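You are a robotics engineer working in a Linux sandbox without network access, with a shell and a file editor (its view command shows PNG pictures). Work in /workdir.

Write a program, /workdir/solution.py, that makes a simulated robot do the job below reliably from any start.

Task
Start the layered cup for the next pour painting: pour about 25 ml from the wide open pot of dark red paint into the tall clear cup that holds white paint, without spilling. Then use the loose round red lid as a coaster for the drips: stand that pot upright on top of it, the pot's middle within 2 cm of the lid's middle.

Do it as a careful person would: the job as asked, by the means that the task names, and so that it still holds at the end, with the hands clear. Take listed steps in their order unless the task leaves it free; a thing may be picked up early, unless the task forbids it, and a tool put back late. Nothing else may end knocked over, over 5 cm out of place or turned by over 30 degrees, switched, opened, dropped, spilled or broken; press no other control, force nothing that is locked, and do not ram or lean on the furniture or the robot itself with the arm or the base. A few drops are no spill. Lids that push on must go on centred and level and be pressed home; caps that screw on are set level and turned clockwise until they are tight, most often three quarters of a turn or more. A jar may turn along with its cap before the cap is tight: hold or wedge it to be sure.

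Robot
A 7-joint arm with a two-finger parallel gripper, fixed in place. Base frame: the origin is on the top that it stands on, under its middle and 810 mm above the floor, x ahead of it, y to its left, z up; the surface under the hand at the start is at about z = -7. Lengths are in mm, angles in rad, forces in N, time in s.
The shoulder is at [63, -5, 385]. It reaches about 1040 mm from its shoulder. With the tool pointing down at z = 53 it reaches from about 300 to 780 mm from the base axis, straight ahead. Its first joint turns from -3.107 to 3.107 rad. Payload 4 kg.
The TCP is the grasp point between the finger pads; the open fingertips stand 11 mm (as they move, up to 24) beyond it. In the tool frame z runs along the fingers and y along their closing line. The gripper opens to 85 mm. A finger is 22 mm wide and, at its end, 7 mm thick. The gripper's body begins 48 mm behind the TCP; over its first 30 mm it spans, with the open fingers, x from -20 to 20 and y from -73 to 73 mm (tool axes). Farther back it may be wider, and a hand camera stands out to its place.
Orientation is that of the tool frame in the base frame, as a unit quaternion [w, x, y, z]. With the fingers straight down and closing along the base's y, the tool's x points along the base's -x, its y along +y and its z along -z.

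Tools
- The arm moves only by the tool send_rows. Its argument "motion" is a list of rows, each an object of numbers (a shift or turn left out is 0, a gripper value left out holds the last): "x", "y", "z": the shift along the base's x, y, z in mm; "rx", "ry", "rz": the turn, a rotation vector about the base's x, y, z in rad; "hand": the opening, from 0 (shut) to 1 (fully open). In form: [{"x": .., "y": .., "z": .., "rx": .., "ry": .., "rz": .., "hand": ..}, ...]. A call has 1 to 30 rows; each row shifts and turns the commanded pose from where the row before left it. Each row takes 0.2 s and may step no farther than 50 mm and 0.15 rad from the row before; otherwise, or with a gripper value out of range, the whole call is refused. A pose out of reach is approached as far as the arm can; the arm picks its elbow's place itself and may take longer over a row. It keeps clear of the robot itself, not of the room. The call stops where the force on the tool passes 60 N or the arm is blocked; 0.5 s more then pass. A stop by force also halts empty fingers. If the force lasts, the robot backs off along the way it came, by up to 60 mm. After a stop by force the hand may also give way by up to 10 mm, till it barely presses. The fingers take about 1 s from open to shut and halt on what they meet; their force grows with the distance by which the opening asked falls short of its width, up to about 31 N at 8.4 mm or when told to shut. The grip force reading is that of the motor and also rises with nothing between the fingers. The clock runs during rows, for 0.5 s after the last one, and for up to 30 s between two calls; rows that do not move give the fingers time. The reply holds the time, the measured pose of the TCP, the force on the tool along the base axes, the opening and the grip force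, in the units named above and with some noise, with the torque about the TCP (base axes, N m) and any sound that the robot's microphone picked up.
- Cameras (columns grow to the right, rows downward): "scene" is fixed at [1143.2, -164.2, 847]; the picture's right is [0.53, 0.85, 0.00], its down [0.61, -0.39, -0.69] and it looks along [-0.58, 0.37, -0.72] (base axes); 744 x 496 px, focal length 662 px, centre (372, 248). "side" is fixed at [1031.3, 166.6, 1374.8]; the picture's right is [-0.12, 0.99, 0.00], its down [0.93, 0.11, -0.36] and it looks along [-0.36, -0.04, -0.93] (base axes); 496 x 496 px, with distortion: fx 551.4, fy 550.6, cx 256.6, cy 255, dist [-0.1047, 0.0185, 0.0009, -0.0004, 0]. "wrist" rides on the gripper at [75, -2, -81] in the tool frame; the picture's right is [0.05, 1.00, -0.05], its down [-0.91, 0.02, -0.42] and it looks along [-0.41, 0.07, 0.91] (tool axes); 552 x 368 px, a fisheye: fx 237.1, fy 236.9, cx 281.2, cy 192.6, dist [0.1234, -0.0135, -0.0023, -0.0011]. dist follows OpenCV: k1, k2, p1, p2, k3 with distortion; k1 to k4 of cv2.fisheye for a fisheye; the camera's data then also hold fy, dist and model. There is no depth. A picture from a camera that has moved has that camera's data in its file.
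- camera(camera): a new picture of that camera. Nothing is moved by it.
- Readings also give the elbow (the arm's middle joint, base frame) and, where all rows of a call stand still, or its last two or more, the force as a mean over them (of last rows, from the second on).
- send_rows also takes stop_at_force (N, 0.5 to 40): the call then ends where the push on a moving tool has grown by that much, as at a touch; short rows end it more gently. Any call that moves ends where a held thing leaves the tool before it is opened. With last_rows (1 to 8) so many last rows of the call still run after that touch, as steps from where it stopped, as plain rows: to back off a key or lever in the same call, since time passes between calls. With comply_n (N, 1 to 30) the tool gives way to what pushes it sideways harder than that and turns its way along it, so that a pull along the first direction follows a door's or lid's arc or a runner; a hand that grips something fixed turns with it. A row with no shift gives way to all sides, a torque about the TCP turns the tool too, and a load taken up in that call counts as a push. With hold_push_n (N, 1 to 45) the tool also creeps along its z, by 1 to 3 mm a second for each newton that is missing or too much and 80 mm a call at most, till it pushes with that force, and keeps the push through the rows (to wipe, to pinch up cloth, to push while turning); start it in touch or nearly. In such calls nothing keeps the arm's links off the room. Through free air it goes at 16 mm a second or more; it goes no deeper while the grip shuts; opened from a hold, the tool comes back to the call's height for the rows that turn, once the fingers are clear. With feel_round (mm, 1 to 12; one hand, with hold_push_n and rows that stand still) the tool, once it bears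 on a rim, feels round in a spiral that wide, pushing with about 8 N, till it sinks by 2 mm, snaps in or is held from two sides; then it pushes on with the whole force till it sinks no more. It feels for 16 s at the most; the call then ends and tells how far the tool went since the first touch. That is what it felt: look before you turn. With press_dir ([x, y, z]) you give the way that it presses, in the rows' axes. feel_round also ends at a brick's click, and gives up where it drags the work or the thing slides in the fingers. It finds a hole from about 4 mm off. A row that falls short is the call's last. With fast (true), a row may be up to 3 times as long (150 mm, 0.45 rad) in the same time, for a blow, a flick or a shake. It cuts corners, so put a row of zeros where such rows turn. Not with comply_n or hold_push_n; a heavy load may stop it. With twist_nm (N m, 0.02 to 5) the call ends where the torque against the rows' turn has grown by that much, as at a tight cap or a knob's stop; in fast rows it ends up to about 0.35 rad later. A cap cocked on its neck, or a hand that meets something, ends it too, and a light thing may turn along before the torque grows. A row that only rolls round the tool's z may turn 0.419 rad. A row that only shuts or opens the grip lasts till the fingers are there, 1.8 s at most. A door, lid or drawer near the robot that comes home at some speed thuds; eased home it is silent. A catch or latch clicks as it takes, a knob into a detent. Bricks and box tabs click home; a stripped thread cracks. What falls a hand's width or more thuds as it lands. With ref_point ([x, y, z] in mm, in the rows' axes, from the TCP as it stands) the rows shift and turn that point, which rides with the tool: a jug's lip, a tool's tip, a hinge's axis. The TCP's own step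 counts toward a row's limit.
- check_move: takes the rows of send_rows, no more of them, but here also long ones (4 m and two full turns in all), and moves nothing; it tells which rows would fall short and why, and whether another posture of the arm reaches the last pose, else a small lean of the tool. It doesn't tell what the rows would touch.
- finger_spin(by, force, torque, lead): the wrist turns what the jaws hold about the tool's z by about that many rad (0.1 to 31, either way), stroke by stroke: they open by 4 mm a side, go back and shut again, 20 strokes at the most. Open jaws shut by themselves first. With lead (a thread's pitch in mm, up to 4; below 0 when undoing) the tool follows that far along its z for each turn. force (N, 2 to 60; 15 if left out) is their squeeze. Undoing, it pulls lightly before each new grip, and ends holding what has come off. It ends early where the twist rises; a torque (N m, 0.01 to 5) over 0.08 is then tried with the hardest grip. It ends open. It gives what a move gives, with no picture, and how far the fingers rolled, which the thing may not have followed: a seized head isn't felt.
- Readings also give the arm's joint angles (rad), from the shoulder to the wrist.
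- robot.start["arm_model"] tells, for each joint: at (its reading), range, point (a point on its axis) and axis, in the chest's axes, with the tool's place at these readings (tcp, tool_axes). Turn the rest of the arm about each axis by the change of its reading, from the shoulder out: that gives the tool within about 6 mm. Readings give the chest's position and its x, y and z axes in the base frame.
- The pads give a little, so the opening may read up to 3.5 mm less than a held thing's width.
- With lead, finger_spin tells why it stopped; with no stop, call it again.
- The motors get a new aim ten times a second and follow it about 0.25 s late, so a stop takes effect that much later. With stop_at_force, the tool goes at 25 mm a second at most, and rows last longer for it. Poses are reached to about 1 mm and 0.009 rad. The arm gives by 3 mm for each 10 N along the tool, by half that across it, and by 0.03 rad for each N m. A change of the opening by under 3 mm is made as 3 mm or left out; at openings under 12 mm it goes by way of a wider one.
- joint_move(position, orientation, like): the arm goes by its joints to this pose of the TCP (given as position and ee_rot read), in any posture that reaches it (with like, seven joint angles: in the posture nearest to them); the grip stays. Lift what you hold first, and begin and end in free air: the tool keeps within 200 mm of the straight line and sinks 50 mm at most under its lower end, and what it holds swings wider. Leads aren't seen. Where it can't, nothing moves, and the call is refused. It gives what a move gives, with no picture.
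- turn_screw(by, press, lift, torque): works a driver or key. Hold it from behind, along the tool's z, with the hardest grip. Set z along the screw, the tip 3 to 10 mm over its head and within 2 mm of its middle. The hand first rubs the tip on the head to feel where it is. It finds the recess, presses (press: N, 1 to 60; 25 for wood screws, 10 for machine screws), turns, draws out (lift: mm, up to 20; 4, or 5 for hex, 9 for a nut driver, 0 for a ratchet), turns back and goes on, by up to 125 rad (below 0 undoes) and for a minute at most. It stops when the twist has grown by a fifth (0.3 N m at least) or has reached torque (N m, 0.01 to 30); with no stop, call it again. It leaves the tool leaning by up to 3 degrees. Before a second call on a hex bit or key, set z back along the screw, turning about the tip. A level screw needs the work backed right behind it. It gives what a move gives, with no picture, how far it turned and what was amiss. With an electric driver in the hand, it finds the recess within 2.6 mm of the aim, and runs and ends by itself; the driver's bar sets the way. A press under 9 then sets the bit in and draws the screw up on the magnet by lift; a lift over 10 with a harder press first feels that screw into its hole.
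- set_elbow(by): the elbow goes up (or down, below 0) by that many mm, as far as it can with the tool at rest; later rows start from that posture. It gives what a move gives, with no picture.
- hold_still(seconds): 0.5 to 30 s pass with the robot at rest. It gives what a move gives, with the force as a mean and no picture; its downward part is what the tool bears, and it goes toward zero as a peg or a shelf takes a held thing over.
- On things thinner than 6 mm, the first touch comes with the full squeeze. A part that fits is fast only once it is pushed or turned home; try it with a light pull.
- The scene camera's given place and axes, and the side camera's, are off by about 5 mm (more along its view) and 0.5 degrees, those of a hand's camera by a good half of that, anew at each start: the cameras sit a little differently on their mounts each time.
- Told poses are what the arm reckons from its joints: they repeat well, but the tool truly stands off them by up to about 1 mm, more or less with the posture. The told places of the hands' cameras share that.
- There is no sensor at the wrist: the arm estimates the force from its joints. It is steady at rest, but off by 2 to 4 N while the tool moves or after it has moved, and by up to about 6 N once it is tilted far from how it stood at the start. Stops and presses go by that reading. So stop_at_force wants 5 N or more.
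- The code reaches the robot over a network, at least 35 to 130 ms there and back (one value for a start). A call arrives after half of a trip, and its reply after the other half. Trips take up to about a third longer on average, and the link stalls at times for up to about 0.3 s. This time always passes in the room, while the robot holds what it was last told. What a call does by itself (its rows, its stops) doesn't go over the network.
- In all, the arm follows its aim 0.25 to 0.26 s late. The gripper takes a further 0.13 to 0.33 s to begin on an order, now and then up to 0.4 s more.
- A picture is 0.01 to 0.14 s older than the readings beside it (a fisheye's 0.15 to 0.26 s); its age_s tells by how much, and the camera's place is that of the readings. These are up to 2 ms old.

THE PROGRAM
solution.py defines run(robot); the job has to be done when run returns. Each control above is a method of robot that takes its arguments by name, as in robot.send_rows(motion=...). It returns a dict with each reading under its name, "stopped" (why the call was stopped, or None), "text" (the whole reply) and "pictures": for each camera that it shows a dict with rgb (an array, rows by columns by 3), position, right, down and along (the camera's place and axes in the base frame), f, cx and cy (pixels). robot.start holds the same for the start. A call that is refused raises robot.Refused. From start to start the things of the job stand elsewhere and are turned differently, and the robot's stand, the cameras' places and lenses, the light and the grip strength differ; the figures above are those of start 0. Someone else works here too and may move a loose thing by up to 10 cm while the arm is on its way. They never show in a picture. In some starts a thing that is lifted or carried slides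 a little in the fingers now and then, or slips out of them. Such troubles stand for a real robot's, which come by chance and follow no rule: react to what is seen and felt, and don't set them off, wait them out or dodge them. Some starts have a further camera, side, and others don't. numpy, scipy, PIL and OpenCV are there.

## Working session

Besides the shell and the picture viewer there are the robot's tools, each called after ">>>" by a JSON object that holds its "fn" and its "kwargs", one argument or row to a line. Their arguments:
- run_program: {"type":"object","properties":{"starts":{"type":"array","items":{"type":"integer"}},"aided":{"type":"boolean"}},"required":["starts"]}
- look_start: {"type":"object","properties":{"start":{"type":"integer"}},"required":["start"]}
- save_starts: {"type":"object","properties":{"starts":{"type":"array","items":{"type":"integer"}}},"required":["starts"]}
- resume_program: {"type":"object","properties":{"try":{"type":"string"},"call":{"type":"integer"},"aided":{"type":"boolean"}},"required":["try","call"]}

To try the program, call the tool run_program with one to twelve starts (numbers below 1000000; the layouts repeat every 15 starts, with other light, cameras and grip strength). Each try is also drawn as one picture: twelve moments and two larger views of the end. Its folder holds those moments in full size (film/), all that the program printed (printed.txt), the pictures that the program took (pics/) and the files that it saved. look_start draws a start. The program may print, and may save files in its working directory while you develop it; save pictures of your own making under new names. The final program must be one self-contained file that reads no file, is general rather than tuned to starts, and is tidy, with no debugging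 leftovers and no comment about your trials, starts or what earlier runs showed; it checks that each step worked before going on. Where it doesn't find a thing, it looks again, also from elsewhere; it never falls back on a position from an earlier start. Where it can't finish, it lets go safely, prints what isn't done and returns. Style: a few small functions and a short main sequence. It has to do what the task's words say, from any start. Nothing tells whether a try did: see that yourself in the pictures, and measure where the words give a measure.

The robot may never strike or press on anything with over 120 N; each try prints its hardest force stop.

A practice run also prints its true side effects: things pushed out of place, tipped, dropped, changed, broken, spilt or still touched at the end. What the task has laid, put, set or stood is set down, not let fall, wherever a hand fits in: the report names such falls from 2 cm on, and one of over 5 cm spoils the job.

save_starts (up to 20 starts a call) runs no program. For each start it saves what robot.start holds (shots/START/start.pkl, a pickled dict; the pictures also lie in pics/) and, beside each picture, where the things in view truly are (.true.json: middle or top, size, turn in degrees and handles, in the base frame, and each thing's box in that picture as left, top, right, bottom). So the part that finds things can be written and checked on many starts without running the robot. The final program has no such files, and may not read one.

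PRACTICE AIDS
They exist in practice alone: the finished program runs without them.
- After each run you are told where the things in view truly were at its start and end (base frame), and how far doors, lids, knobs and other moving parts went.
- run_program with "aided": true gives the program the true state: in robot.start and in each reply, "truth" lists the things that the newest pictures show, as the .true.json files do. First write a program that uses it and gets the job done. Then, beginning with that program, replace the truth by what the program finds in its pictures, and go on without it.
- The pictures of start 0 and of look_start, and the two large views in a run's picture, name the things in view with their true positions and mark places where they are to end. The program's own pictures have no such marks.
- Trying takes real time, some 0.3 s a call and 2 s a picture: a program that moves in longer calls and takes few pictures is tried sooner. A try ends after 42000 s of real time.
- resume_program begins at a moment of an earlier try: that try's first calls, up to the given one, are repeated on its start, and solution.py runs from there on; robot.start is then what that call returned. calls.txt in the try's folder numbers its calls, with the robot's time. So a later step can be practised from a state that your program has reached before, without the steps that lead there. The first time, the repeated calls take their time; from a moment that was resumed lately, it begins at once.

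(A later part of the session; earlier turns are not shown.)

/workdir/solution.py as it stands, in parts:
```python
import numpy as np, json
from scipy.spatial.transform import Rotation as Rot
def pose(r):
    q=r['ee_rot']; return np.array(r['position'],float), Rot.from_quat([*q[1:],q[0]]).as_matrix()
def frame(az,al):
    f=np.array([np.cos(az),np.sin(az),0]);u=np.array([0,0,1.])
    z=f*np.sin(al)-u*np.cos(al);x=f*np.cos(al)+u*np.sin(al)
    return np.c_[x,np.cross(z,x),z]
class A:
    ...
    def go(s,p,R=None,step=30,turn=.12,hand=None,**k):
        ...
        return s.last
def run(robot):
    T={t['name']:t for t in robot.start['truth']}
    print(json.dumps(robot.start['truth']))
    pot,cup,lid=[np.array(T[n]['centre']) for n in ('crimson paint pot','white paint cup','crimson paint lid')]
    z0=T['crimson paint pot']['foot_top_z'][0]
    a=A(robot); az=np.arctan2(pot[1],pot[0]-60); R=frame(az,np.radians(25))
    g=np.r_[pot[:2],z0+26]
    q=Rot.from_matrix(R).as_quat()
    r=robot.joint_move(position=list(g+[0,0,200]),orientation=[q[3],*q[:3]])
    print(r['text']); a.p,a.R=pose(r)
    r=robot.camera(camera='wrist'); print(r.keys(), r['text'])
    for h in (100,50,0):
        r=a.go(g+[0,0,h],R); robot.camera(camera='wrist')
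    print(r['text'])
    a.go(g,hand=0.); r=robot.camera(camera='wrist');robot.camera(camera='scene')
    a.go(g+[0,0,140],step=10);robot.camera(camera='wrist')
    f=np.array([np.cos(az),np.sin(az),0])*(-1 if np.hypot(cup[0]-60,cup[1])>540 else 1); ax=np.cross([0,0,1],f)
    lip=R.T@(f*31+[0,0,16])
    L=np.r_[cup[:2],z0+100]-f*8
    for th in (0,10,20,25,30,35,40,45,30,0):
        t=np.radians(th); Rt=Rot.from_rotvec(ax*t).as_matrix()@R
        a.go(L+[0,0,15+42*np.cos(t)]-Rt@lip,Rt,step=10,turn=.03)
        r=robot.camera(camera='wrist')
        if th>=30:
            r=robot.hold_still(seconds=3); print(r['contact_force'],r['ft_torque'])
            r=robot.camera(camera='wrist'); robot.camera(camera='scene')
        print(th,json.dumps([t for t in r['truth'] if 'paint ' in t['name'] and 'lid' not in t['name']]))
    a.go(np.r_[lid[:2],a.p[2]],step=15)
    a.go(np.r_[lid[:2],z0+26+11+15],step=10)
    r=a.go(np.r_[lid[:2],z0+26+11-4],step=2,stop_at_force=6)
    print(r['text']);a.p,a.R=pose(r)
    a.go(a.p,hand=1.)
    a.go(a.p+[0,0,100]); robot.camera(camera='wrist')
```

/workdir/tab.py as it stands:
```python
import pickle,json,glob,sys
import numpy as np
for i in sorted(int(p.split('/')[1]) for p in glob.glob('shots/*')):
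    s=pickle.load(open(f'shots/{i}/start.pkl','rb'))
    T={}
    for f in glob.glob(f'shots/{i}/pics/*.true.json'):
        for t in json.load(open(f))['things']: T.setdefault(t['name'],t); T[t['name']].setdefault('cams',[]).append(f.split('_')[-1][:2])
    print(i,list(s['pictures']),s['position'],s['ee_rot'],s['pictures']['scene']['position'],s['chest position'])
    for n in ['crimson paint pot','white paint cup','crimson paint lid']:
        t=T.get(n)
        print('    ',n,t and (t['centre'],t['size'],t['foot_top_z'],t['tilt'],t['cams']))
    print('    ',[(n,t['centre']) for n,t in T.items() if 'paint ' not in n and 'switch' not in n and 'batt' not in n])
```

```bash
cd /workdir; cut -c1-260 runs/003_start9/printed.txt | head -48; ls runs/003_start9 runs/003_start9/pics | head -30; head -5 runs/003_start9/calls.txt
```

```text
[{"name": "crimson paint pot", "centre": [486.0, 0.0, 18.0], "size": [64.0, 62.0, 42.0], "yaw": -1.0, "tilt": 0, "foot_top_z": [-3.0, 39.0]}, {"name": "white paint cup", "centre": [685.0, 26.0, 47.0], "size": [84.0, 82.0, 100.0], "yaw": -91.0, "tilt": 0, "foot
time_s: 5.3
position: [486.0, 0.3, 223.5]
ee_rot: [0.001, 0.976, 0.001, 0.216]
contact_force: [0.2, -0.2, -0.1]
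ft_torque: [0.09, -0.03, -0.03]
opening: 85.3
grasp_force: 0.1
joint angles: [-0.161, 0.363, -0.199, 2.283, 0.85, 0.101, -0.84]
elbow: [204.9, -29.0, 778.9]
chest position: [-0.2, -0.0, 384.9]
chest axes: [[1.0, 0.0, 0.0], [0.0, 1.0, 0.0], [0.0, 0.0, 1.0]]
dict_keys(['stopped', 'text', 'taken', 'truth', 'pictures']) taken
go [486.   0. 123.] err [ 0.3 -0.6 -0.2] [-0.002   0.0007 -0.0004] None [3.2, 1.1, -0.3] 85.3 0.0 6.9 []
go [486.   0.  73.] err [ 0.5 -1.1 -0.7] [ 0.0024 -0.0012 -0.0015] None [1.5, 0.3, 0.6] 85.3 0.1 8.0 []
go [486.   0.  23.] err [ 0.1  0.  -0.7] [ 0.0039 -0.0032  0.0009] None [0.6, 1.1, 1.6] 85.3 0.0 9.1 []
time_s: 9.1
position: [486.1, 0.0, 22.3]
ee_rot: [-0.002, 0.976, 0.0, 0.218]
contact_force: [0.6, 1.1, 1.6]
ft_torque: [0.0, 0.38, 0.04]
opening: 85.3
grasp_force: 0.0
joint angles: [0.337, 1.056, 0.45, 2.342, 0.475, -0.728, -0.63]
elbow: [409.1, 116.0, 589.9]
joints allow a turn about the tool's z of: [5.061, -5.061]
chest position: [-0.2, -0.0, 384.9]
chest axes: [[1.0, 0.0, 0.0], [0.0, 1.0, 0.0], [0.0, 0.0, 1.0]]
go [486.   0.  23.] err [-0.4 -0.8 -0.4] [ 0.0024 -0.0012 -0.0015] None [0.7, 0.6, 1.4] 62.1 55.5 11.3 []
go [486.   0. 163.] err [ -0.4  -0.9 -48.7] [ 0.0004 -0.0051 -0.002 ] stopped in row 10: the held thing left the tool; the commanded pose is now the measured one [0.6, -0.6, -1.7] 29.6 1.1 14.1 []
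go [724.  26. 138.] err [ -0.5  -2.7 -48. ] [ 0.0028 -0.0032 -0.0035] None [1.2, -0.1, 0.8] 0.0 46.4 19.8 []
0 [{"name": "crimson paint pot", "centre": [514.0, 13.0, 18.0], "size": [64.0, 62.0, 42.0], "yaw": 6.0, "tilt": 0, "foot_top_z": [-3.0, 39.0]}, {"name": "white paint cup", "centre": [772.0, 55.0, 47.0], "size": [84.0, 82.0, 100.0], "yaw": -80.0, "tilt": 0, "fo
go [726.3  26.  143. ] err [ -1.5  -2.1 -48.9] [-0.0006 -0.0004  0.0019] None [1.3, 0.8, 0.8] 0.0 46.8 21.7 []
10 [{"name": "crimson paint pot", "centre": [514.0, 13.0, 18.0], "size": [64.0, 62.0, 42.0], "yaw": 6.0, "tilt": 0, "foot_top_z": [-3.0, 39.0]}, {"name": "white paint cup", "centre": [776.0, 58.0, 47.0], "size": [84.0, 82.0, 100.0], "yaw": -79.0, "tilt": 0, "f
go [727.6  26.  147. ] err [ -0.6  -2.7 -48.3] [ 0.0015 -0.0031 -0.0037] None [0.7, 0.6, 0.9] 0.0 46.7 23.6 []
20 [{"name": "crimson paint pot", "centre": [514.0, 13.0, 18.0], "size": [64.0, 62.0, 42.0], "yaw": 6.0, "tilt": 0, "foot_top_z": [-3.0, 39.0]}, {"name": "white paint cup", "centre": [778.0, 59.0, 47.0], "size": [84.0, 82.0, 100.0], "yaw": -78.0, "tilt": 0, "f
go [727.9  26.  148.7] err [ -1.3  -2.2 -48.4] [-0.0001 -0.0054 -0.0045] None [1.3, 0.2, 1.2] 0.0 46.8 24.9 []
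25 [{"name": "crimson paint pot", "centre": [514.0, 13.0, 18.0], "size": [64.0, 62.0, 42.0], "yaw": 6.0, "tilt": 0, "foot_top_z": [-3.0, 39.0]}, {"name": "white paint cup", "centre": [779.0, 60.0, 47.0], "size": [84.0, 82.0, 100.0], "yaw": -77.0, "tilt": 0, "f
go [727.8  26.  150. ] err [ -0.8  -2.7 -48.3] [ 0.0018 -0.0049 -0.0035] None [1.0, 1.4, 0.8] 0.0 46.4 26.2 []
[0.0, 1.2, 1.1] [-0.14, 0.3, -0.37]
30 [{"name": "crimson paint pot", "centre": [514.0, 13.0, 18.0], "size": [64.0, 62.0, 42.0], "yaw": 6.0, "tilt": 0, "foot_top_z": [-3.0, 39.0]}, {"name": "white paint cup", "centre": [780.0, 61.0, 47.0], "size": [84.0, 82.0, 100.0], "yaw": -77.0, "tilt": 0, "f
go [727.6  26.  151.1] err [ -1.   -1.9 -48.4] [ 0.002  -0.     -0.0035] None [2.0, 0.8, 2.0] 0.0 46.4 31.2 []
[2.0, 0.8, 2.0] [-0.07, 0.6, -0.28]
35 [{"name": "crimson paint pot", "centre": [514.0, 13.0, 18.0], "size": [64.0, 62.0, 42.0], "yaw": 6.0, "tilt": 0, "foot_top_z": [-3.0, 39.0]}, {"name": "white paint cup", "centre": [780.0, 61.0, 47.0], "size": [84.0, 82.0, 100.0], "yaw": -77.0, "tilt": 0, "f
go [727.   26.  151.8] err [ -1.2  -1.9 -48.2] [-0.0006 -0.0044 -0.0028] None [1.4, 1.0, 2.0] 0.0 47.1 36.5 []
[1.4, 1.0, 2.0] [0.07, 0.6, -0.29]
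40 [{"name": "crimson paint pot", "centre": [514.0, 13.0, 18.0], "size": [64.0, 62.0, 42.0], "yaw": 6.0, "tilt": 0, "foot_top_z": [-3.0, 39.0]}, {"name": "white paint cup", "centre": [780.0, 61.0, 47.0], "size": [84.0, 82.0, 100.0], "yaw": -77.0, "tilt": 0, "f
go [726.2  26.  152.3] err [ -1.4  -1.9 -48.4] [-0.0005 -0.0064 -0.0028] None [0.9, 0.5, 1.7] 0.0 46.1 41.6 []
runs/003_start9:
calls.txt
film
film.png
pics
printed.txt
solution.py

runs/003_start9/pics:
000_scene.json
000_scene.png
000_side.json
000_side.png
000_wrist.json
000_wrist.png
003_wrist.json
003_wrist.png
005_wrist.json
005_wrist.png
007_wrist.json
007_wrist.png
009_wrist.json
009_wrist.png
012_wrist.json
012_wrist.png
013_scene.json
013_scene.png
015_wrist.json
015_wrist.png
018_wrist.json
1 5.3 s joint_move
2 5.4 s camera
3 6.9 s send_rows
4 7.0 s camera
5 8.0 s send_rows
```

View /workdir/runs/003_start9/film.png

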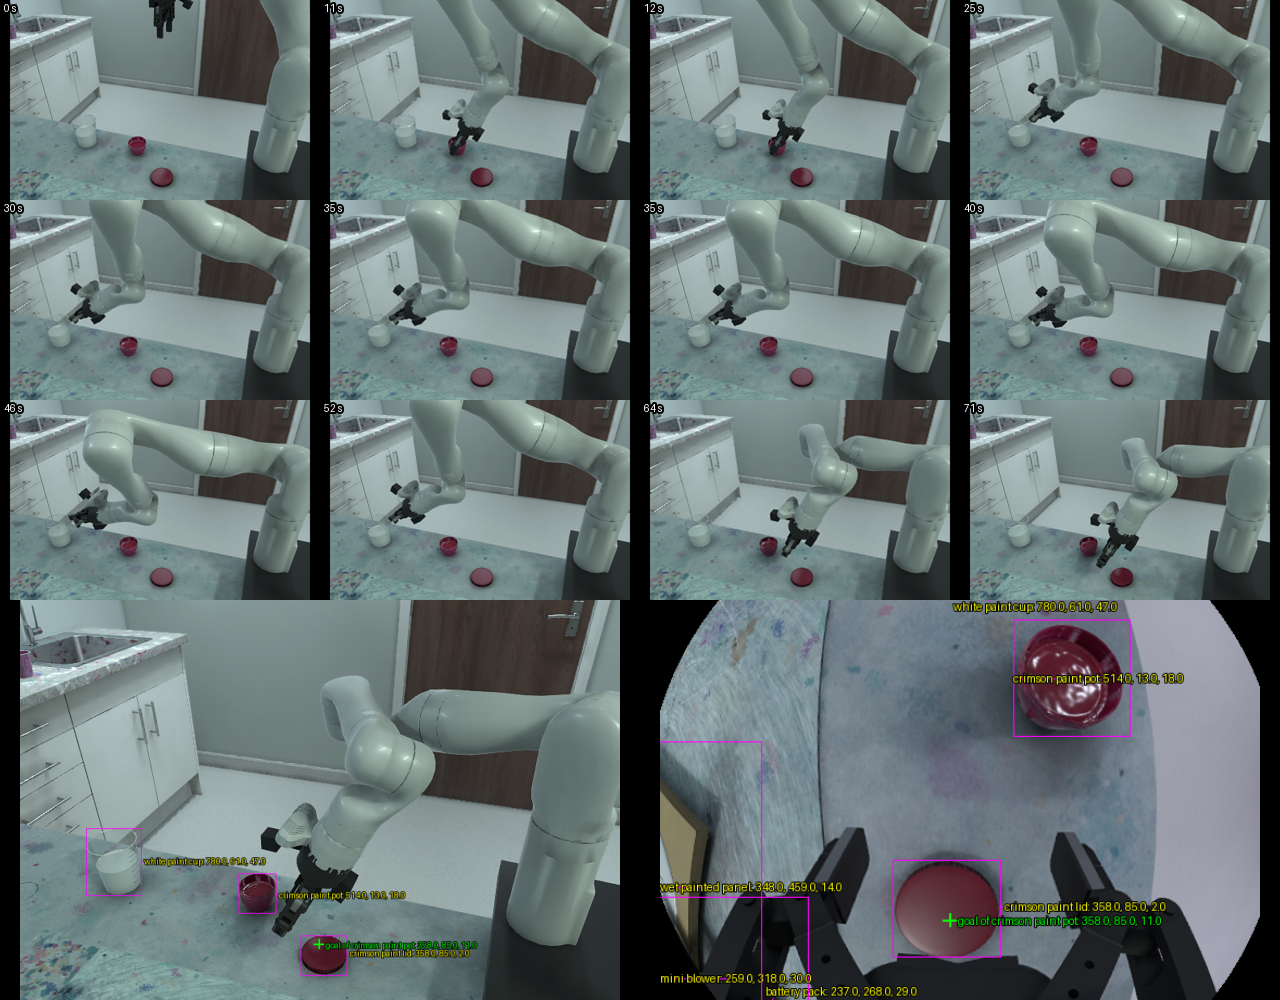

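```bash
cd /workdir; cat > mont.py <<'E'
import sys,cv2,numpy as np
def mont(ims,cols,out):
    h=max(i.shape[0] for i in ims);w=max(i.shape[1] for i in ims)
    ims=[cv2.copyMakeBorder(i,0,h-i.shape[0],0,w-i.shape[1],cv2.BORDER_CONSTANT) for i in ims]
    while len(ims)%cols: ims.append(np.zeros_like(ims[0]))
    cv2.imwrite(out,np.vstack([np.hstack(ims[j:j+cols]) for j in range(0,len(ims),cols)]))
if __name__=='__main__':
    cols=int(sys.argv[1]);crop=eval(sys.argv[2]);sc=float(sys.argv[3]);ims=[]
    for f in sys.argv[4:]:
        im=cv2.imread(f)
        if crop: im=im[crop[1]:crop[3],crop[0]:crop[2]]
        im=cv2.resize(im,None,fx=sc,fy=sc,interpolation=cv2.INTER_CUBIC if sc>1 else cv2.INTER_AREA)
        cv2.putText(im,f.split('/')[-1][:3],(3,14),0,0.5,(0,255,255),1);ims.append(im)
    mont(ims,cols,'v/a.png')
E
python3 mont.py 2 "(100,30,460,330)" 1.8 runs/003_start9/pics/0{05,07,09,12}_wrist.png
```

```text
(no output)
```

View /workdir/v/a.png

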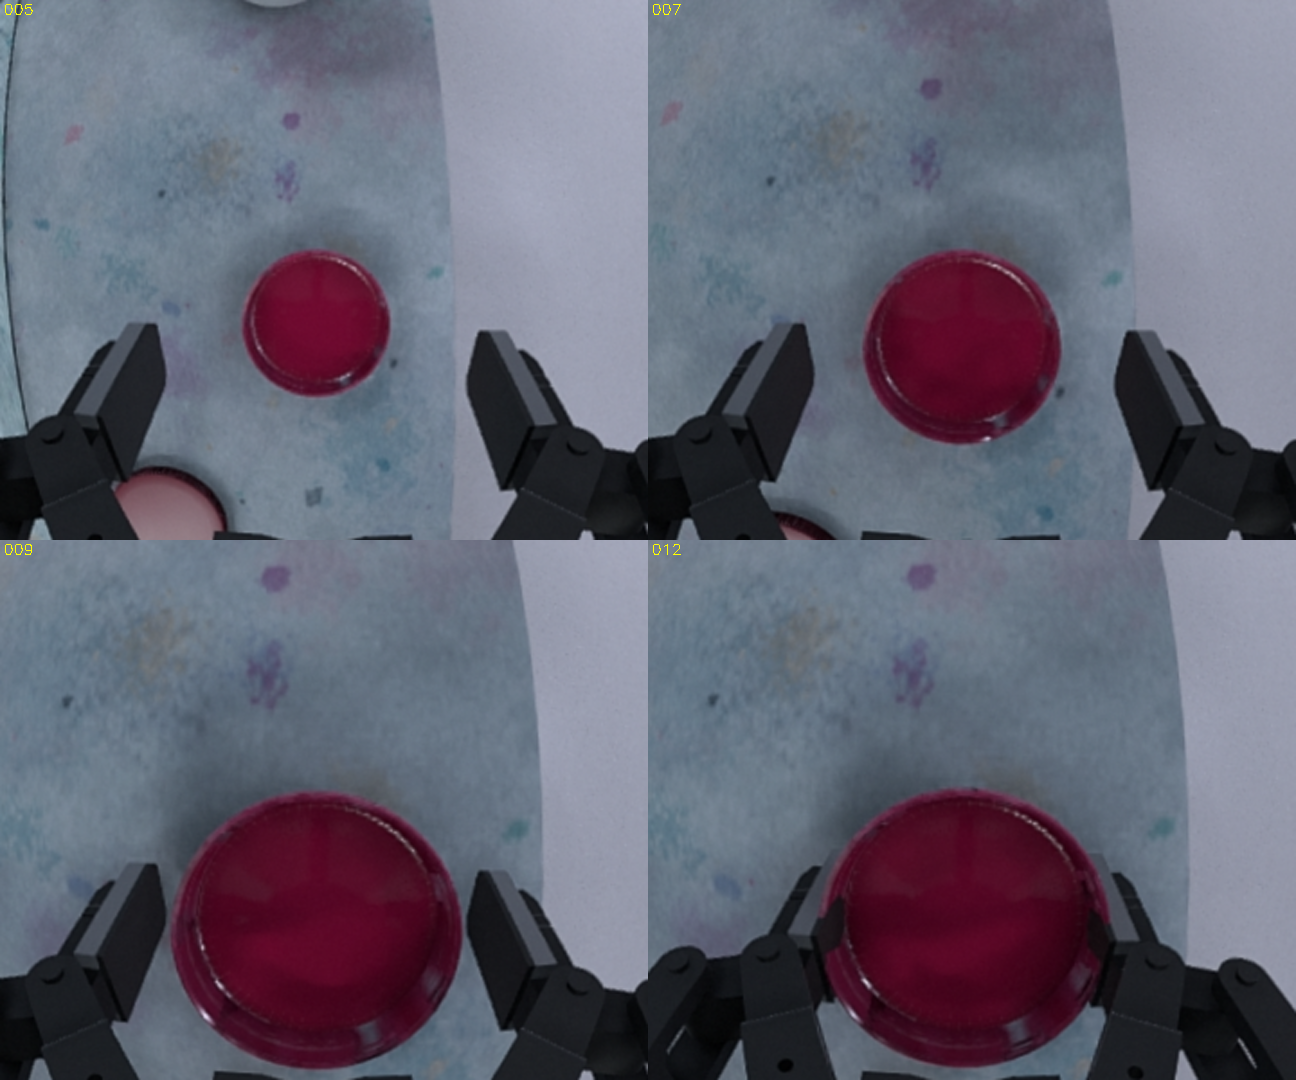

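```bash
cd /workdir; python3 - <<'E'
s=open('solution.py').read()
s=s.replace("a.go(g,hand=0.)","a.go(g,hand=57/85)")
s=s.replace("    a.go(g+[0,0,140],step=10);robot.camera(camera='wrist')\n","    r=a.go(g+[0,0,140],step=10);robot.camera(camera='wrist')\n    if r['stopped']: print(r['text']); return\n")
s=s.replace("print(th,json.dumps([t for t in r['truth'] if 'paint ' in t['name'] and 'lid' not in t['name']]))","print(th,json.dumps([t for t in r['truth'] if 'crimson paint pot' in t['name']]))")
s=s[:s.index("    a.go(np.r_[lid[:2],a.p[2]]")]+'''    a.go(a.p+f*90+[0,0,20],step=10);robot.camera(camera='wrist');robot.camera(camera='scene');robot.camera(camera='side')
    a.go(g+[0,0,140],step=10);robot.camera(camera='wrist')
    a.go(g+[0,0,10],step=10);robot.camera(camera='wrist')
    r=a.go(g+[0,0,-4],step=2,stop_at_force=6)
    a.p,a.R=pose(r)
    a.go(a.p,hand=1.)
    a.go(a.p+[0,0,100]); r=robot.camera(camera='wrist')
    print(json.dumps([t for t in r['truth'] if 'white paint cup' in t['name']]))
'''
s=s.replace("    print(json.dumps(robot.start['truth']))\n","").replace("    print(r['text'])\n","").replace("print(r['text']); a.p","a.p")
s=s.replace("import numpy as np, json","import numpy as np, json, functools\nprint=functools.partial(print,file=open('log.txt','w'),flush=True)")
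open('solution.py','w').write(s)
E
```

```text
(no output)
```

>>> {"fn": "run_program", "kwargs": {
  "starts": [9,7,8],
  "aided": true
}}

```text
start 9: the program ran to its end; ended at 72 s after 60 calls; force stops 0; side effects: none; picture: runs/004_start9/film.png
truly, at the start (base frame, mm): crimson paint pot middle [486.0, 0.0, 18.0], turned -1.0 degrees; white paint cup middle [685.0, 26.0, 47.0], turned -91.0 degrees; crimson paint lid middle [358.0, 85.0, 2.0], turned 18.0 degrees
truly, at the end (base frame, mm): crimson paint pot middle [487.0, -1.0, 18.0], turned -1.0 degrees; white paint cup middle [685.0, 26.0, 47.0], turned -91.0 degrees; crimson paint lid middle [358.0, 85.0, 2.0], turned 18.0 degrees; battery pack middle [237.0, 268.0, 29.0], turned 22.0 degrees; blower impeller middle [229.0, 311.0, 55.0], turned to -0.0 degrees (shut 0.0, open 360.0); mini blower middle [259.0, 318.0, 30.0], turned 22.0 degrees; blower switch middle [218.0, 349.0, 54.0], turned to 8.0 degrees (shut 8.0, open -8.0)
truly, parts that move: blower impeller turns from 0 (shut) to 360 (open) degrees: -0 at the start, -0 to -0 on the way, -0 at the end; blower switch turns from 8 (shut) to -8 (open) degrees: 8 at the start, 8 to 8 on the way, 8 at the end

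start 7: the program ran to its end; ended at 71 s after 60 calls; force stops 0; side effects: none; picture: runs/004_start7/film.png
truly, at the start (base frame, mm): crimson paint pot middle [553.0, -15.0, 19.0], turned -118.0 degrees; white paint cup middle [695.0, 9.0, 48.0], turned 7.0 degrees; crimson paint lid middle [379.0, 71.0, 3.0], turned -21.0 degrees; blower switch middle [328.0, 221.0, 55.0], turned to 8.0 degrees (shut 8.0, open -8.0); battery pack middle [412.0, 223.0, 30.0], turned 100.0 degrees; mini blower middle [367.0, 254.0, 31.0], turned 100.0 degrees
truly, at the end (base frame, mm): crimson paint pot middle [553.0, -14.0, 19.0], turned -118.0 degrees; white paint cup middle [695.0, 9.0, 48.0], turned 7.0 degrees; crimson paint lid middle [379.0, 71.0, 3.0], turned -21.0 degrees; battery pack middle [412.0, 223.0, 30.0], turned 100.0 degrees; mini blower middle [367.0, 254.0, 31.0], turned 100.0 degrees
truly, parts that move: blower switch turns from 8 (shut) to -8 (open) degrees: 8 at the start, 8 to 8 on the way, 8 at the end

start 8: the program ran to its end; ended at 74 s after 61 calls; force stops 0; side effects: none; picture: runs/004_start8/film.png
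truly, at the start (base frame, mm): crimson paint pot middle [551.0, -90.0, 15.0], turned 102.0 degrees; white paint cup middle [847.0, -24.0, 44.0], turned 153.0 degrees; crimson paint lid middle [365.0, 52.0, -1.0], turned -16.0 degrees
truly, at the end (base frame, mm): crimson paint pot middle [552.0, -90.0, 15.0], turned 101.0 degrees; white paint cup middle [847.0, -24.0, 44.0], turned 153.0 degrees; crimson paint lid middle [365.0, 52.0, -1.0], turned -16.0 degrees; battery pack middle [304.0, 163.0, 26.0], turned 16.0 degrees; blower impeller middle [300.0, 207.0, 52.0], turned to -0.0 degrees (shut 0.0, open 360.0); mini blower middle [330.0, 211.0, 27.0], turned 16.0 degrees; blower switch middle [293.0, 246.0, 51.0], turned to 8.0 degrees (shut 8.0, open -8.0)
truly, parts that move: blower impeller turns from 0 (shut) to 360 (open) degrees: -0 at the start, -0 to -0 on the way, -0 at the end; blower switch turns from 8 (shut) to -8 (open) degrees: 8 at the start, 8 to 8 on the way, 8 at the end; kitchen scale tare button slides from 0 (shut) to 2 (open) mm: -0 at the start, -0 to -0 on the way, -0 at the end
```

```bash
cd /workdir; cut -c1-200 runs/004_start9/log.txt | grep -v '^\[[-0-9]' | head -48; ls runs/004_start9/pics/*.png | xargs -n1 basename | tr '\n' ' '; python3 mont.py 4 "(110,70,440,368)" 1.1 $(ls runs/004_start9/pics/*wrist.png | tail -n +6 | head -20)
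```

```text
dict_keys(['stopped', 'text', 'taken', 'truth', 'pictures']) taken
go [486.   0. 123.] err [ 0.3 -0.6 -0.2] [-0.002   0.0007 -0.0004] None [3.2, 1.1, -0.3] 85.3 0.0 6.9 []
go [486.   0.  73.] err [ 0.5 -1.1 -0.7] [ 0.0024 -0.0012 -0.0015] None [1.5, 0.3, 0.6] 85.3 0.1 8.0 []
go [486.   0.  23.] err [-0.3 -0.1 -1.2] [ 0.0039 -0.0012  0.0009] None [0.7, 1.7, 1.0] 85.3 0.0 9.1 []
go [486.   0.  23.] err [-0.5 -0.7 -0.4] [ 0.0024 -0.0012 -0.0015] None [1.4, 1.9, 0.6] 62.1 27.6 11.1 []
go [486.   0. 163.] err [ 0.  -0.7 -0.1] [ 0.0039 -0.0012  0.0009] None [2.3, 1.1, -0.3] 62.1 28.2 14.9 []
go [724.  26. 138.] err [-0.6 -1.6 -0.7] [ 0.0039 -0.0012  0.0009] None [1.9, 0.1, -0.9] 62.1 28.3 20.6 []
0 [{"name": "crimson paint pot", "centre": [724.0, 24.0, 132.0], "size": [64.0, 62.0, 42.0], "yaw": -1.0, "tilt": 0, "foot_top_z": [111.0, 153.0]}]
go [726.3  26.  143. ] err [-0.2 -1.1  0.1] [0.0038 0.0015 0.0012] None [1.4, -0.1, 1.1] 62.1 28.1 22.4 []
10 [{"name": "crimson paint pot", "centre": [728.0, 25.0, 138.0], "size": [64.0, 62.0, 42.0], "yaw": -1.0, "tilt": 10, "foot_top_z": [112.0, 165.0]}]
go [727.6  26.  147. ] err [-0.5 -1.6 -0.9] [-0.0003 -0.0023 -0.0045] None [1.5, 1.4, 0.5] 62.1 28.9 24.3 []
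20 [{"name": "crimson paint pot", "centre": [729.0, 24.0, 142.0], "size": [64.0, 62.0, 42.0], "yaw": -1.0, "tilt": 20, "foot_top_z": [111.0, 173.0]}]
go [727.9  26.  148.7] err [-0.3 -1.  -0.4] [ 0.0035  0.0017 -0.0028] None [0.4, 1.5, 1.0] 62.1 27.9 25.6 []
25 [{"name": "crimson paint pot", "centre": [730.0, 25.0, 144.0], "size": [64.0, 62.0, 42.0], "yaw": -1.0, "tilt": 25, "foot_top_z": [111.0, 177.0]}]
go [727.8  26.  150. ] err [-0.9 -1.4 -0.5] [ 0.0036 -0.0022 -0.0026] None [1.5, 0.5, -0.6] 62.1 28.1 26.9 []
30 [{"name": "crimson paint pot", "centre": [730.0, 24.0, 146.0], "size": [64.0, 62.0, 42.0], "yaw": -1.0, "tilt": 30, "foot_top_z": [111.0, 180.0]}]
go [727.6  26.  151.1] err [-0.5 -2.1 -0.7] [ 0.002  -0.0045 -0.0035] None [0.4, 0.6, 0.1] 62.1 28.4 32.0 []
35 [{"name": "crimson paint pot", "centre": [731.0, 24.0, 147.0], "size": [64.0, 62.0, 42.0], "yaw": -1.0, "tilt": 35, "foot_top_z": [111.0, 184.0]}]
go [727.   26.  151.8] err [-0.3 -1.  -0. ] [ 0.0038  0.0001 -0.0023] None [0.8, 1.2, 1.8] 62.1 28.7 37.1 []
40 [{"name": "crimson paint pot", "centre": [730.0, 25.0, 149.0], "size": [64.0, 62.0, 42.0], "yaw": -1.0, "tilt": 40, "foot_top_z": [111.0, 186.0]}]
go [726.2  26.  152.3] err [-0.4 -1.8  0.1] [ 0.0067 -0.0009 -0.0026] None [2.3, 0.6, 2.0] 62.1 28.0 42.3 []
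45 [{"name": "crimson paint pot", "centre": [730.0, 24.0, 149.0], "size": [64.0, 62.0, 42.0], "yaw": -2.0, "tilt": 45, "foot_top_z": [111.0, 187.0]}]
go [727.8  26.  150. ] err [-0.1 -1.8  0.3] [ 0.0036 -0.0005 -0.0026] None [1.3, 1.0, -0.4] 62.1 26.3 48.6 []
30 [{"name": "crimson paint pot", "centre": [730.0, 24.0, 146.0], "size": [64.0, 62.0, 42.0], "yaw": -1.0, "tilt": 30, "foot_top_z": [111.0, 180.0]}]
go [724.  26. 138.] err [-0.3 -1.3 -1.4] [ 0.002  -0.0051  0.0004] None [0.5, 1.2, -0.9] 62.1 27.1 56.6 []
0 [{"name": "crimson paint pot", "centre": [724.0, 25.0, 132.0], "size": [64.0, 62.0, 42.0], "yaw": -1.0, "tilt": 0, "foot_top_z": [110.0, 153.0]}]
go [634.  26. 158.] err [-0.8 -1.3 -0.6] [-0.002   0.0007 -0.0004] None [1.9, 1.2, 0.3] 62.1 27.1 59.3 []
go [486.   0. 163.] err [ 0.6 -0.9 -0.5] [0.     0.0007 0.    ] None [2.2, 1.0, 0.7] 62.1 26.7 63.4 []
go [486.   0.  33.] err [ 0.7 -1.4 -1.3] [ 0.002  -0.0032  0.0004] None [1.2, 0.7, -1.0] 62.1 27.2 66.7 []
go [486.   0.  19.] err [ 0.2 -0.9  3.7] [ 0.002  -0.0032  0.0004] stopped in row 7: the force on the tool changed by as much as was asked; the commanded pose now lies on the row's line, as far along 
go [486.2  -0.9  22.7] err [ 0.  -0.1 -0.1] [0. 0. 0.] None [0.7, 0.3, 1.8] 85.3 0.0 70.1 []
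go [486.2  -0.9 122.7] err [-0.3 -0.4  0.7] [ 0.0004  0.     -0.002 ] None [1.2, 1.1, -0.3] 85.3 0.0 71.5 []
[{"name": "white paint cup", "centre": [685.0, 26.0, 47.0], "size": [84.0, 82.0, 100.0], "yaw": -91.0, "tilt": 0, "foot_top_z": [-3.0, 97.0]}]
000_scene.png 000_side.png 000_wrist.png 003_wrist.png 005_wrist.png 007_wrist.png 009_wrist.png 012_wrist.png 013_scene.png 015_wrist.png 018_wrist.png 020_wrist.png 022_wrist.png 025_wrist.png 027_wrist.png 029_wrist.png 031_scene.png 033_wrist.png 035_wrist.png 036_scene.png 038_wrist.png 040_wrist.png 042_scene.png 044_wrist.png 046_wrist.png 047_scene.png 049_wrist.png 052_wrist.png 053_scene.png 055_wrist.png 058_wrist.png 059_scene.png 060_side.png 062_wrist.png 065_wrist.png 069_wrist.png 
```

View /workdir/v/a.png

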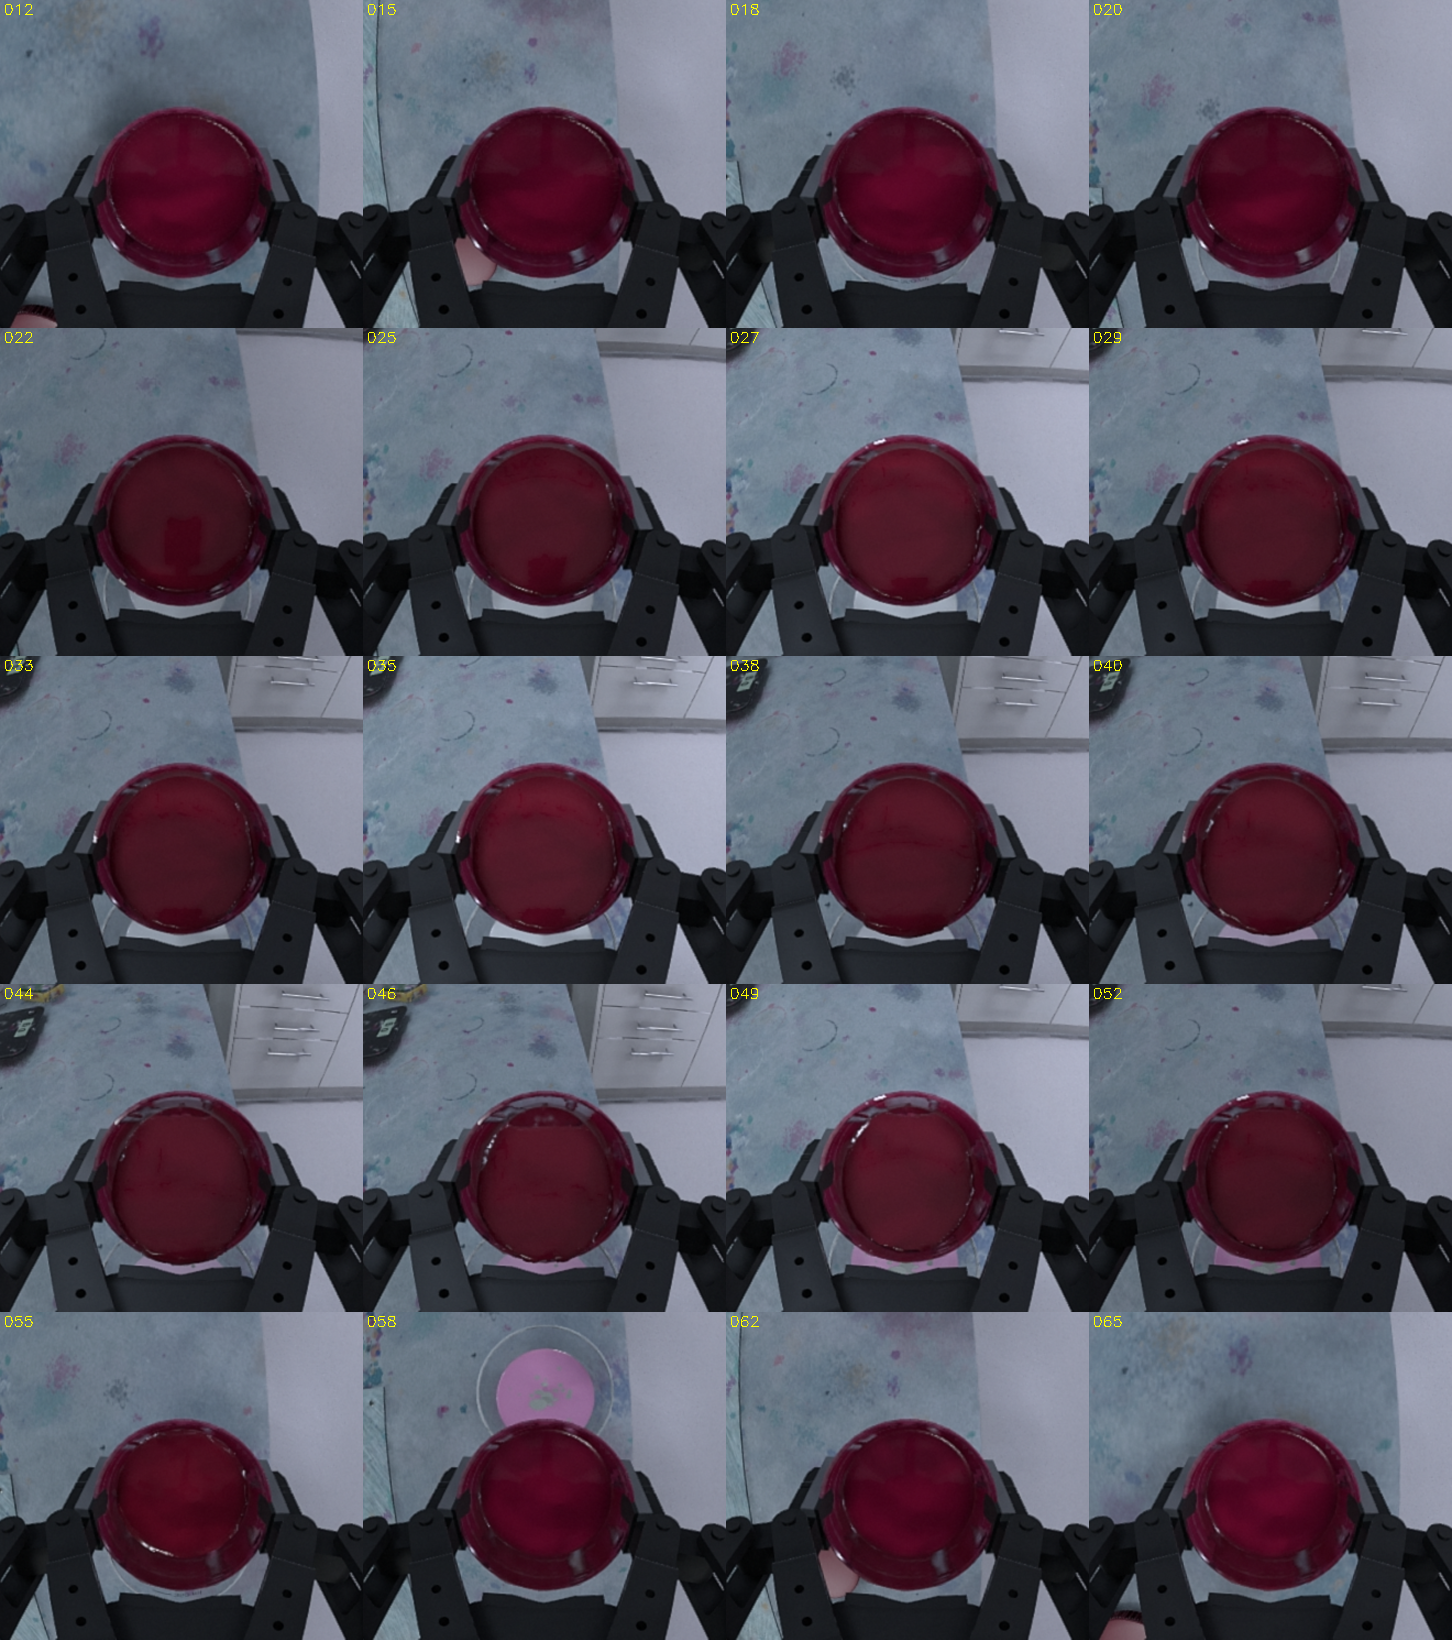

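```bash
cd /workdir; python3 mont.py 3 "(90,190,270,380)" 2.6 runs/004_start9/pics/0{31,36,42,47,53,59}_scene.png; cp v/a.png v/b.png; python3 mont.py 2 "(170,140,390,340)" 3 runs/004_start9/pics/0{18,46,55,62}_wrist.png; python3 -c "
import cv2;a=cv2.imread('v/a.png');cv2.imwrite('v/a.png',(255*(a/150.).clip(0,1)**0.7).astype('uint8'))"
```

```text
(no output)
```

View /workdir/v/b.png

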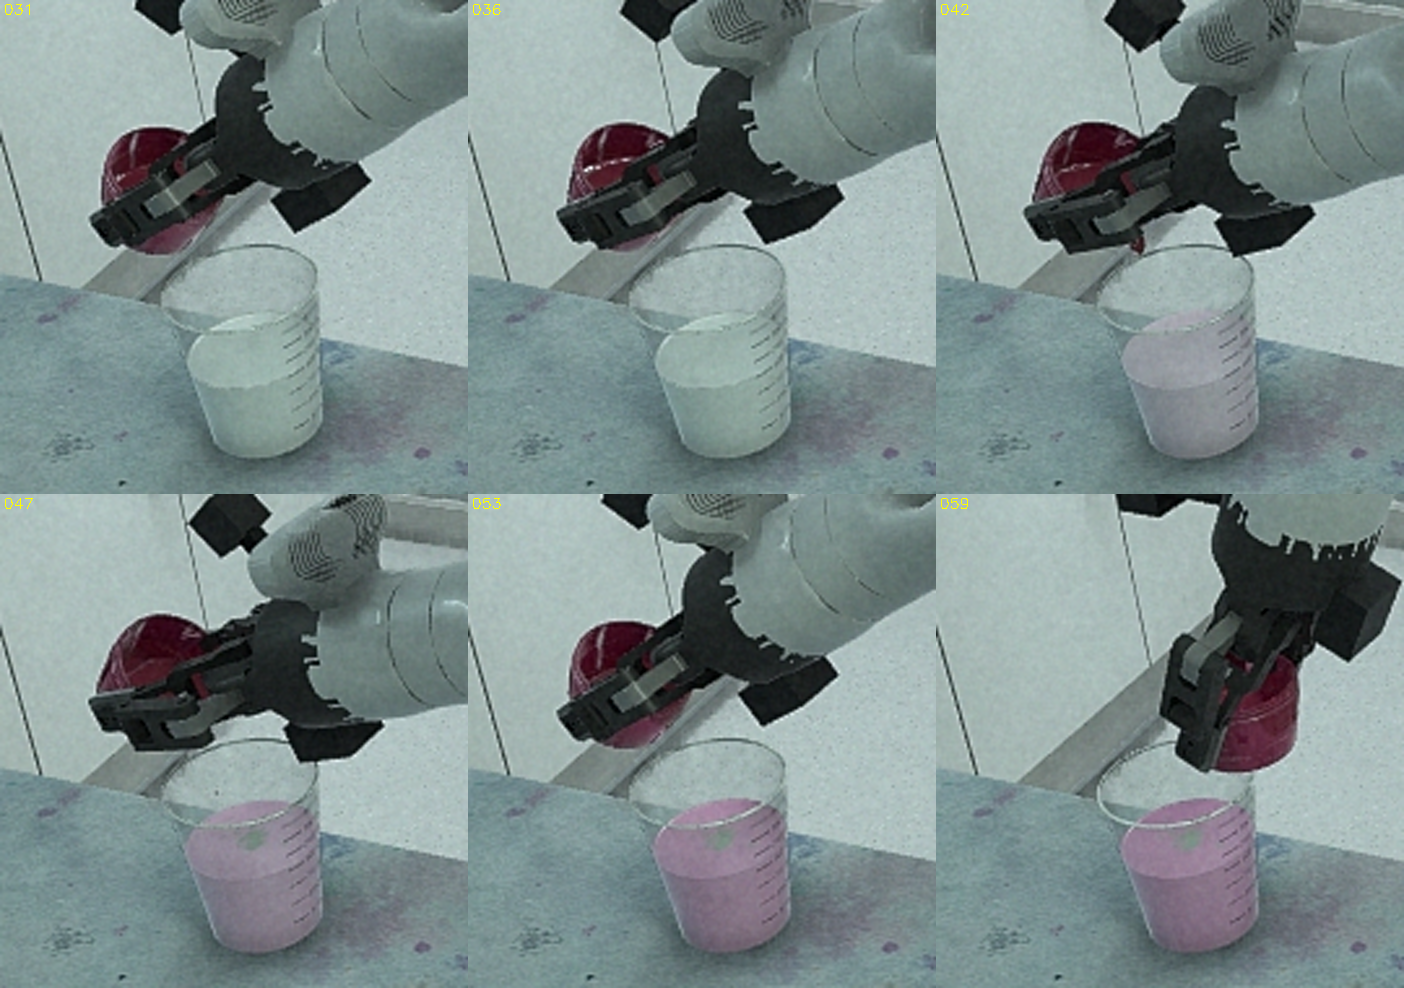

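View /workdir/v/a.png

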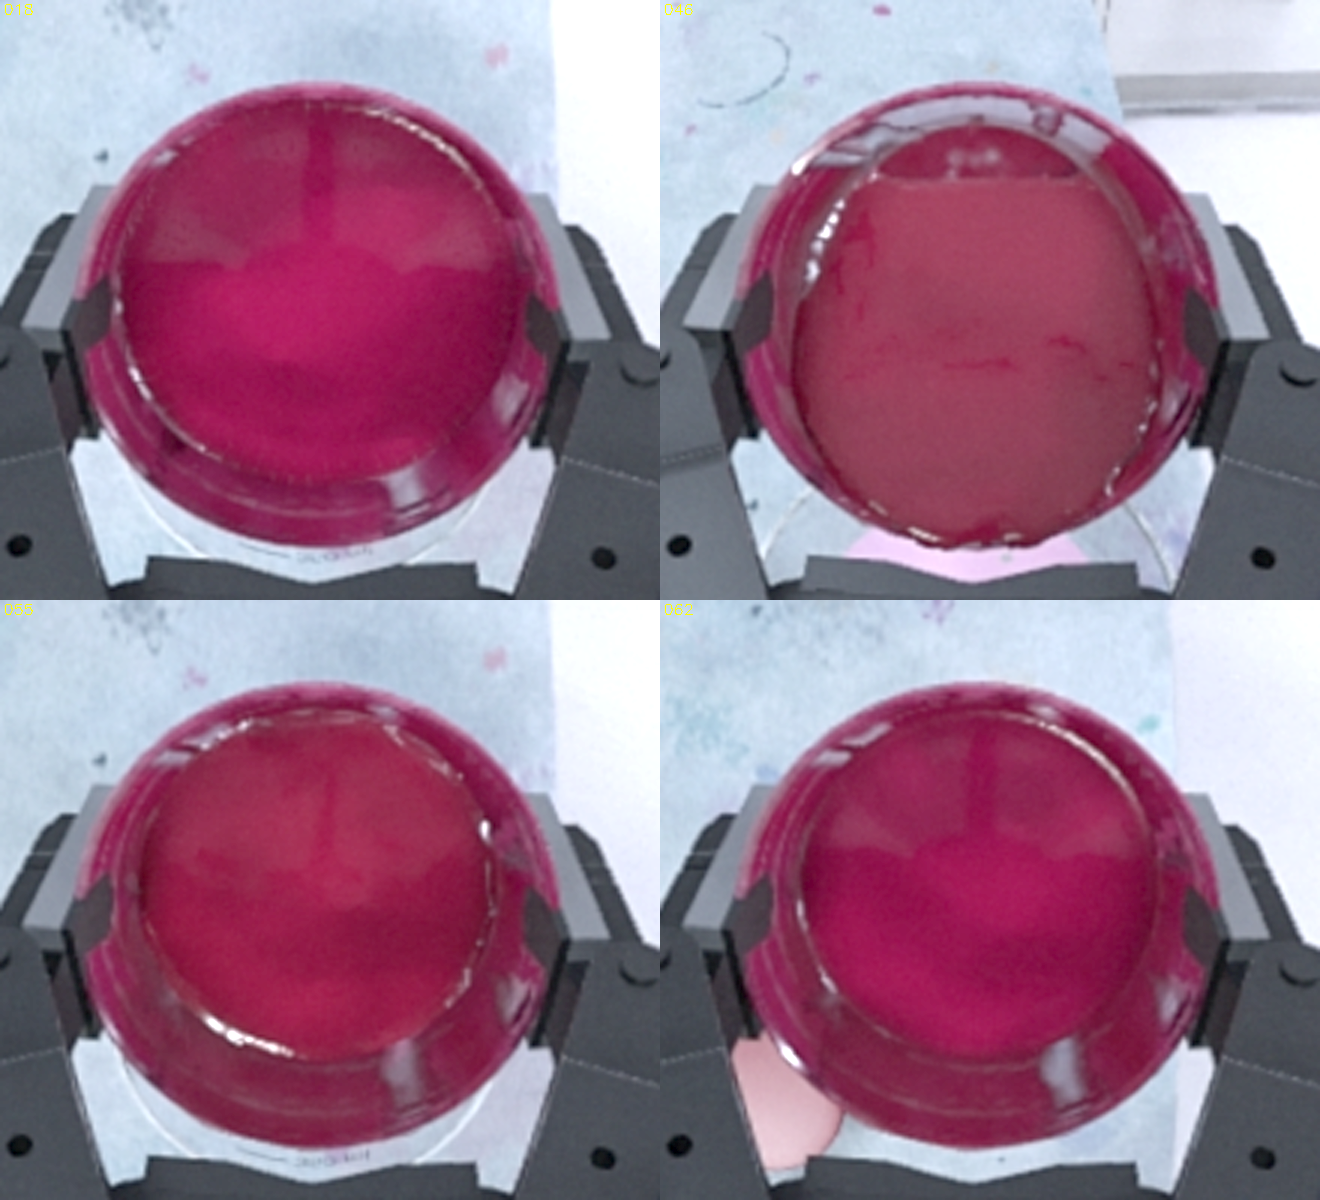

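```bash
cd /workdir; python3 - <<'E'
s=open('solution.py').read()
head=s[:s.index("def run(robot)")]
open('exp_head.py','w').write(head+'''
import pickle
LOG=[]
def snap(robot,a,tag,cam='wrist'):
    r=robot.camera(camera=cam)
    LOG.append(dict(tag=tag,cam=cam,pic=r['pictures'][cam],pose=pose(a.last),truth=r.get('truth'),t=a.last['time_s']))
def save(): pickle.dump(LOG,open('log.pkl','wb'))
def jm(robot,a,p,R,**k):
    q=Rot.from_matrix(R).as_quat()
    a.last=robot.joint_move(position=list(map(float,p)),orientation=[q[3],*q[:3]],**k); a.p,a.R=pose(a.last)
    print('jm',a.last['joint angles'],a.last['time_s'])
def things(robot):
    T={t['name']:t for t in robot.start['truth']}
    return [np.array(T[n]['centre']) for n in ('crimson paint pot','white paint cup','crimson paint lid')]+[T['crimson paint pot']['foot_top_z'][0]]
''')
E
cat exp_head.py > solution.py; cat >> solution.py <<'E'
def run(robot):
    pot,cup,lid,z0=things(robot)
    a=A(robot)
    r=robot.check_move(motion=[dict(x=100),dict(x=600),dict(rz=3)]); print(r)
    r=robot.check_move(motion=[dict(x=10)]); print(r)
    w=robot.start['pictures']['wrist']; cp=a.R.T@(w['position']-a.p)
    for nm,o,az,hs in (('pot',pot,0.5,((230,60,55),(175,50,55),(140,60,45))),('cup',cup,0.6,((260,85,60),(200,85,60),(175,55,60)))):
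        f=np.array([np.cos(az),np.sin(az),0])
        first=True
        for d,h,al in hs:
            R=frame(az+np.pi,-np.radians(al))
            p=np.r_[o[:2],z0+h]-f*d-R@cp
            if first: a.go(np.r_[p[:2],300],R); first=False
            a.go(p,R,step=15); a.last=robot.hold_still(seconds=0.5); snap(robot,a,nm)
        a.go(np.r_[p[:2],300])
    save()
E
```

```text
(no output)
```

>>> {"fn": "run_program", "kwargs": {
  "starts": [0],
  "aided": true
}}

```text
start 0: the program ran to its end; ended at 32 s after 24 calls; force stops 0; side effects: none; picture: runs/005_start0/film.png
truly, at the start (base frame, mm): crimson paint pot middle [709.0, -25.0, 11.0], turned -7.0 degrees; white paint cup middle [903.0, 205.0, 40.0], turned 23.0 degrees; crimson paint lid middle [370.0, 92.0, -4.0], turned -20.0 degrees; blower switch middle [302.0, 314.0, 47.0], turned to 8.0 degrees (shut 8.0, open -8.0); battery pack middle [321.0, 232.0, 22.0], turned 21.0 degrees; mini blower middle [343.0, 283.0, 24.0], turned 21.0 degrees; wet painted panel middle [334.0, 463.0, 7.0], turned -29.0 degrees
truly, at the end (base frame, mm): crimson paint pot middle [709.0, -25.0, 11.0], turned -7.0 degrees; white paint cup middle [903.0, 205.0, 40.0], turned 23.0 degrees; crimson paint lid middle [370.0, 92.0, -4.0], turned -20.0 degrees; mixing cup middle [845.0, 424.0, 33.0], turned 71.0 degrees; thin white paint pot middle [735.0, 400.0, 16.0], turned 134.0 degrees; thin white paint lid middle [735.0, 400.0, -4.0], turned 134.0 degrees; kitchen scale middle [1085.0, 345.0, -1.0], turned 4.0 degrees; kitchen scale tare button middle [1146.0, 262.0, 9.0], slid to -0.0 (shut 0.0, open 2.0); magenta paint pot middle [717.0, 464.0, 16.0], turned -62.0 degrees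; magenta paint lid middle [717.0, 464.0, -4.0], turned -62.0 degrees
truly, parts that move: blower switch turns from 8 (shut) to -8 (open) degrees: 8 at the start, 8 to 8 on the way, 8 at the end; kitchen scale tare button slides from 0 (shut) to 2 (open) mm: -0 at the start, -0 to -0 on the way, -0 at the end
```

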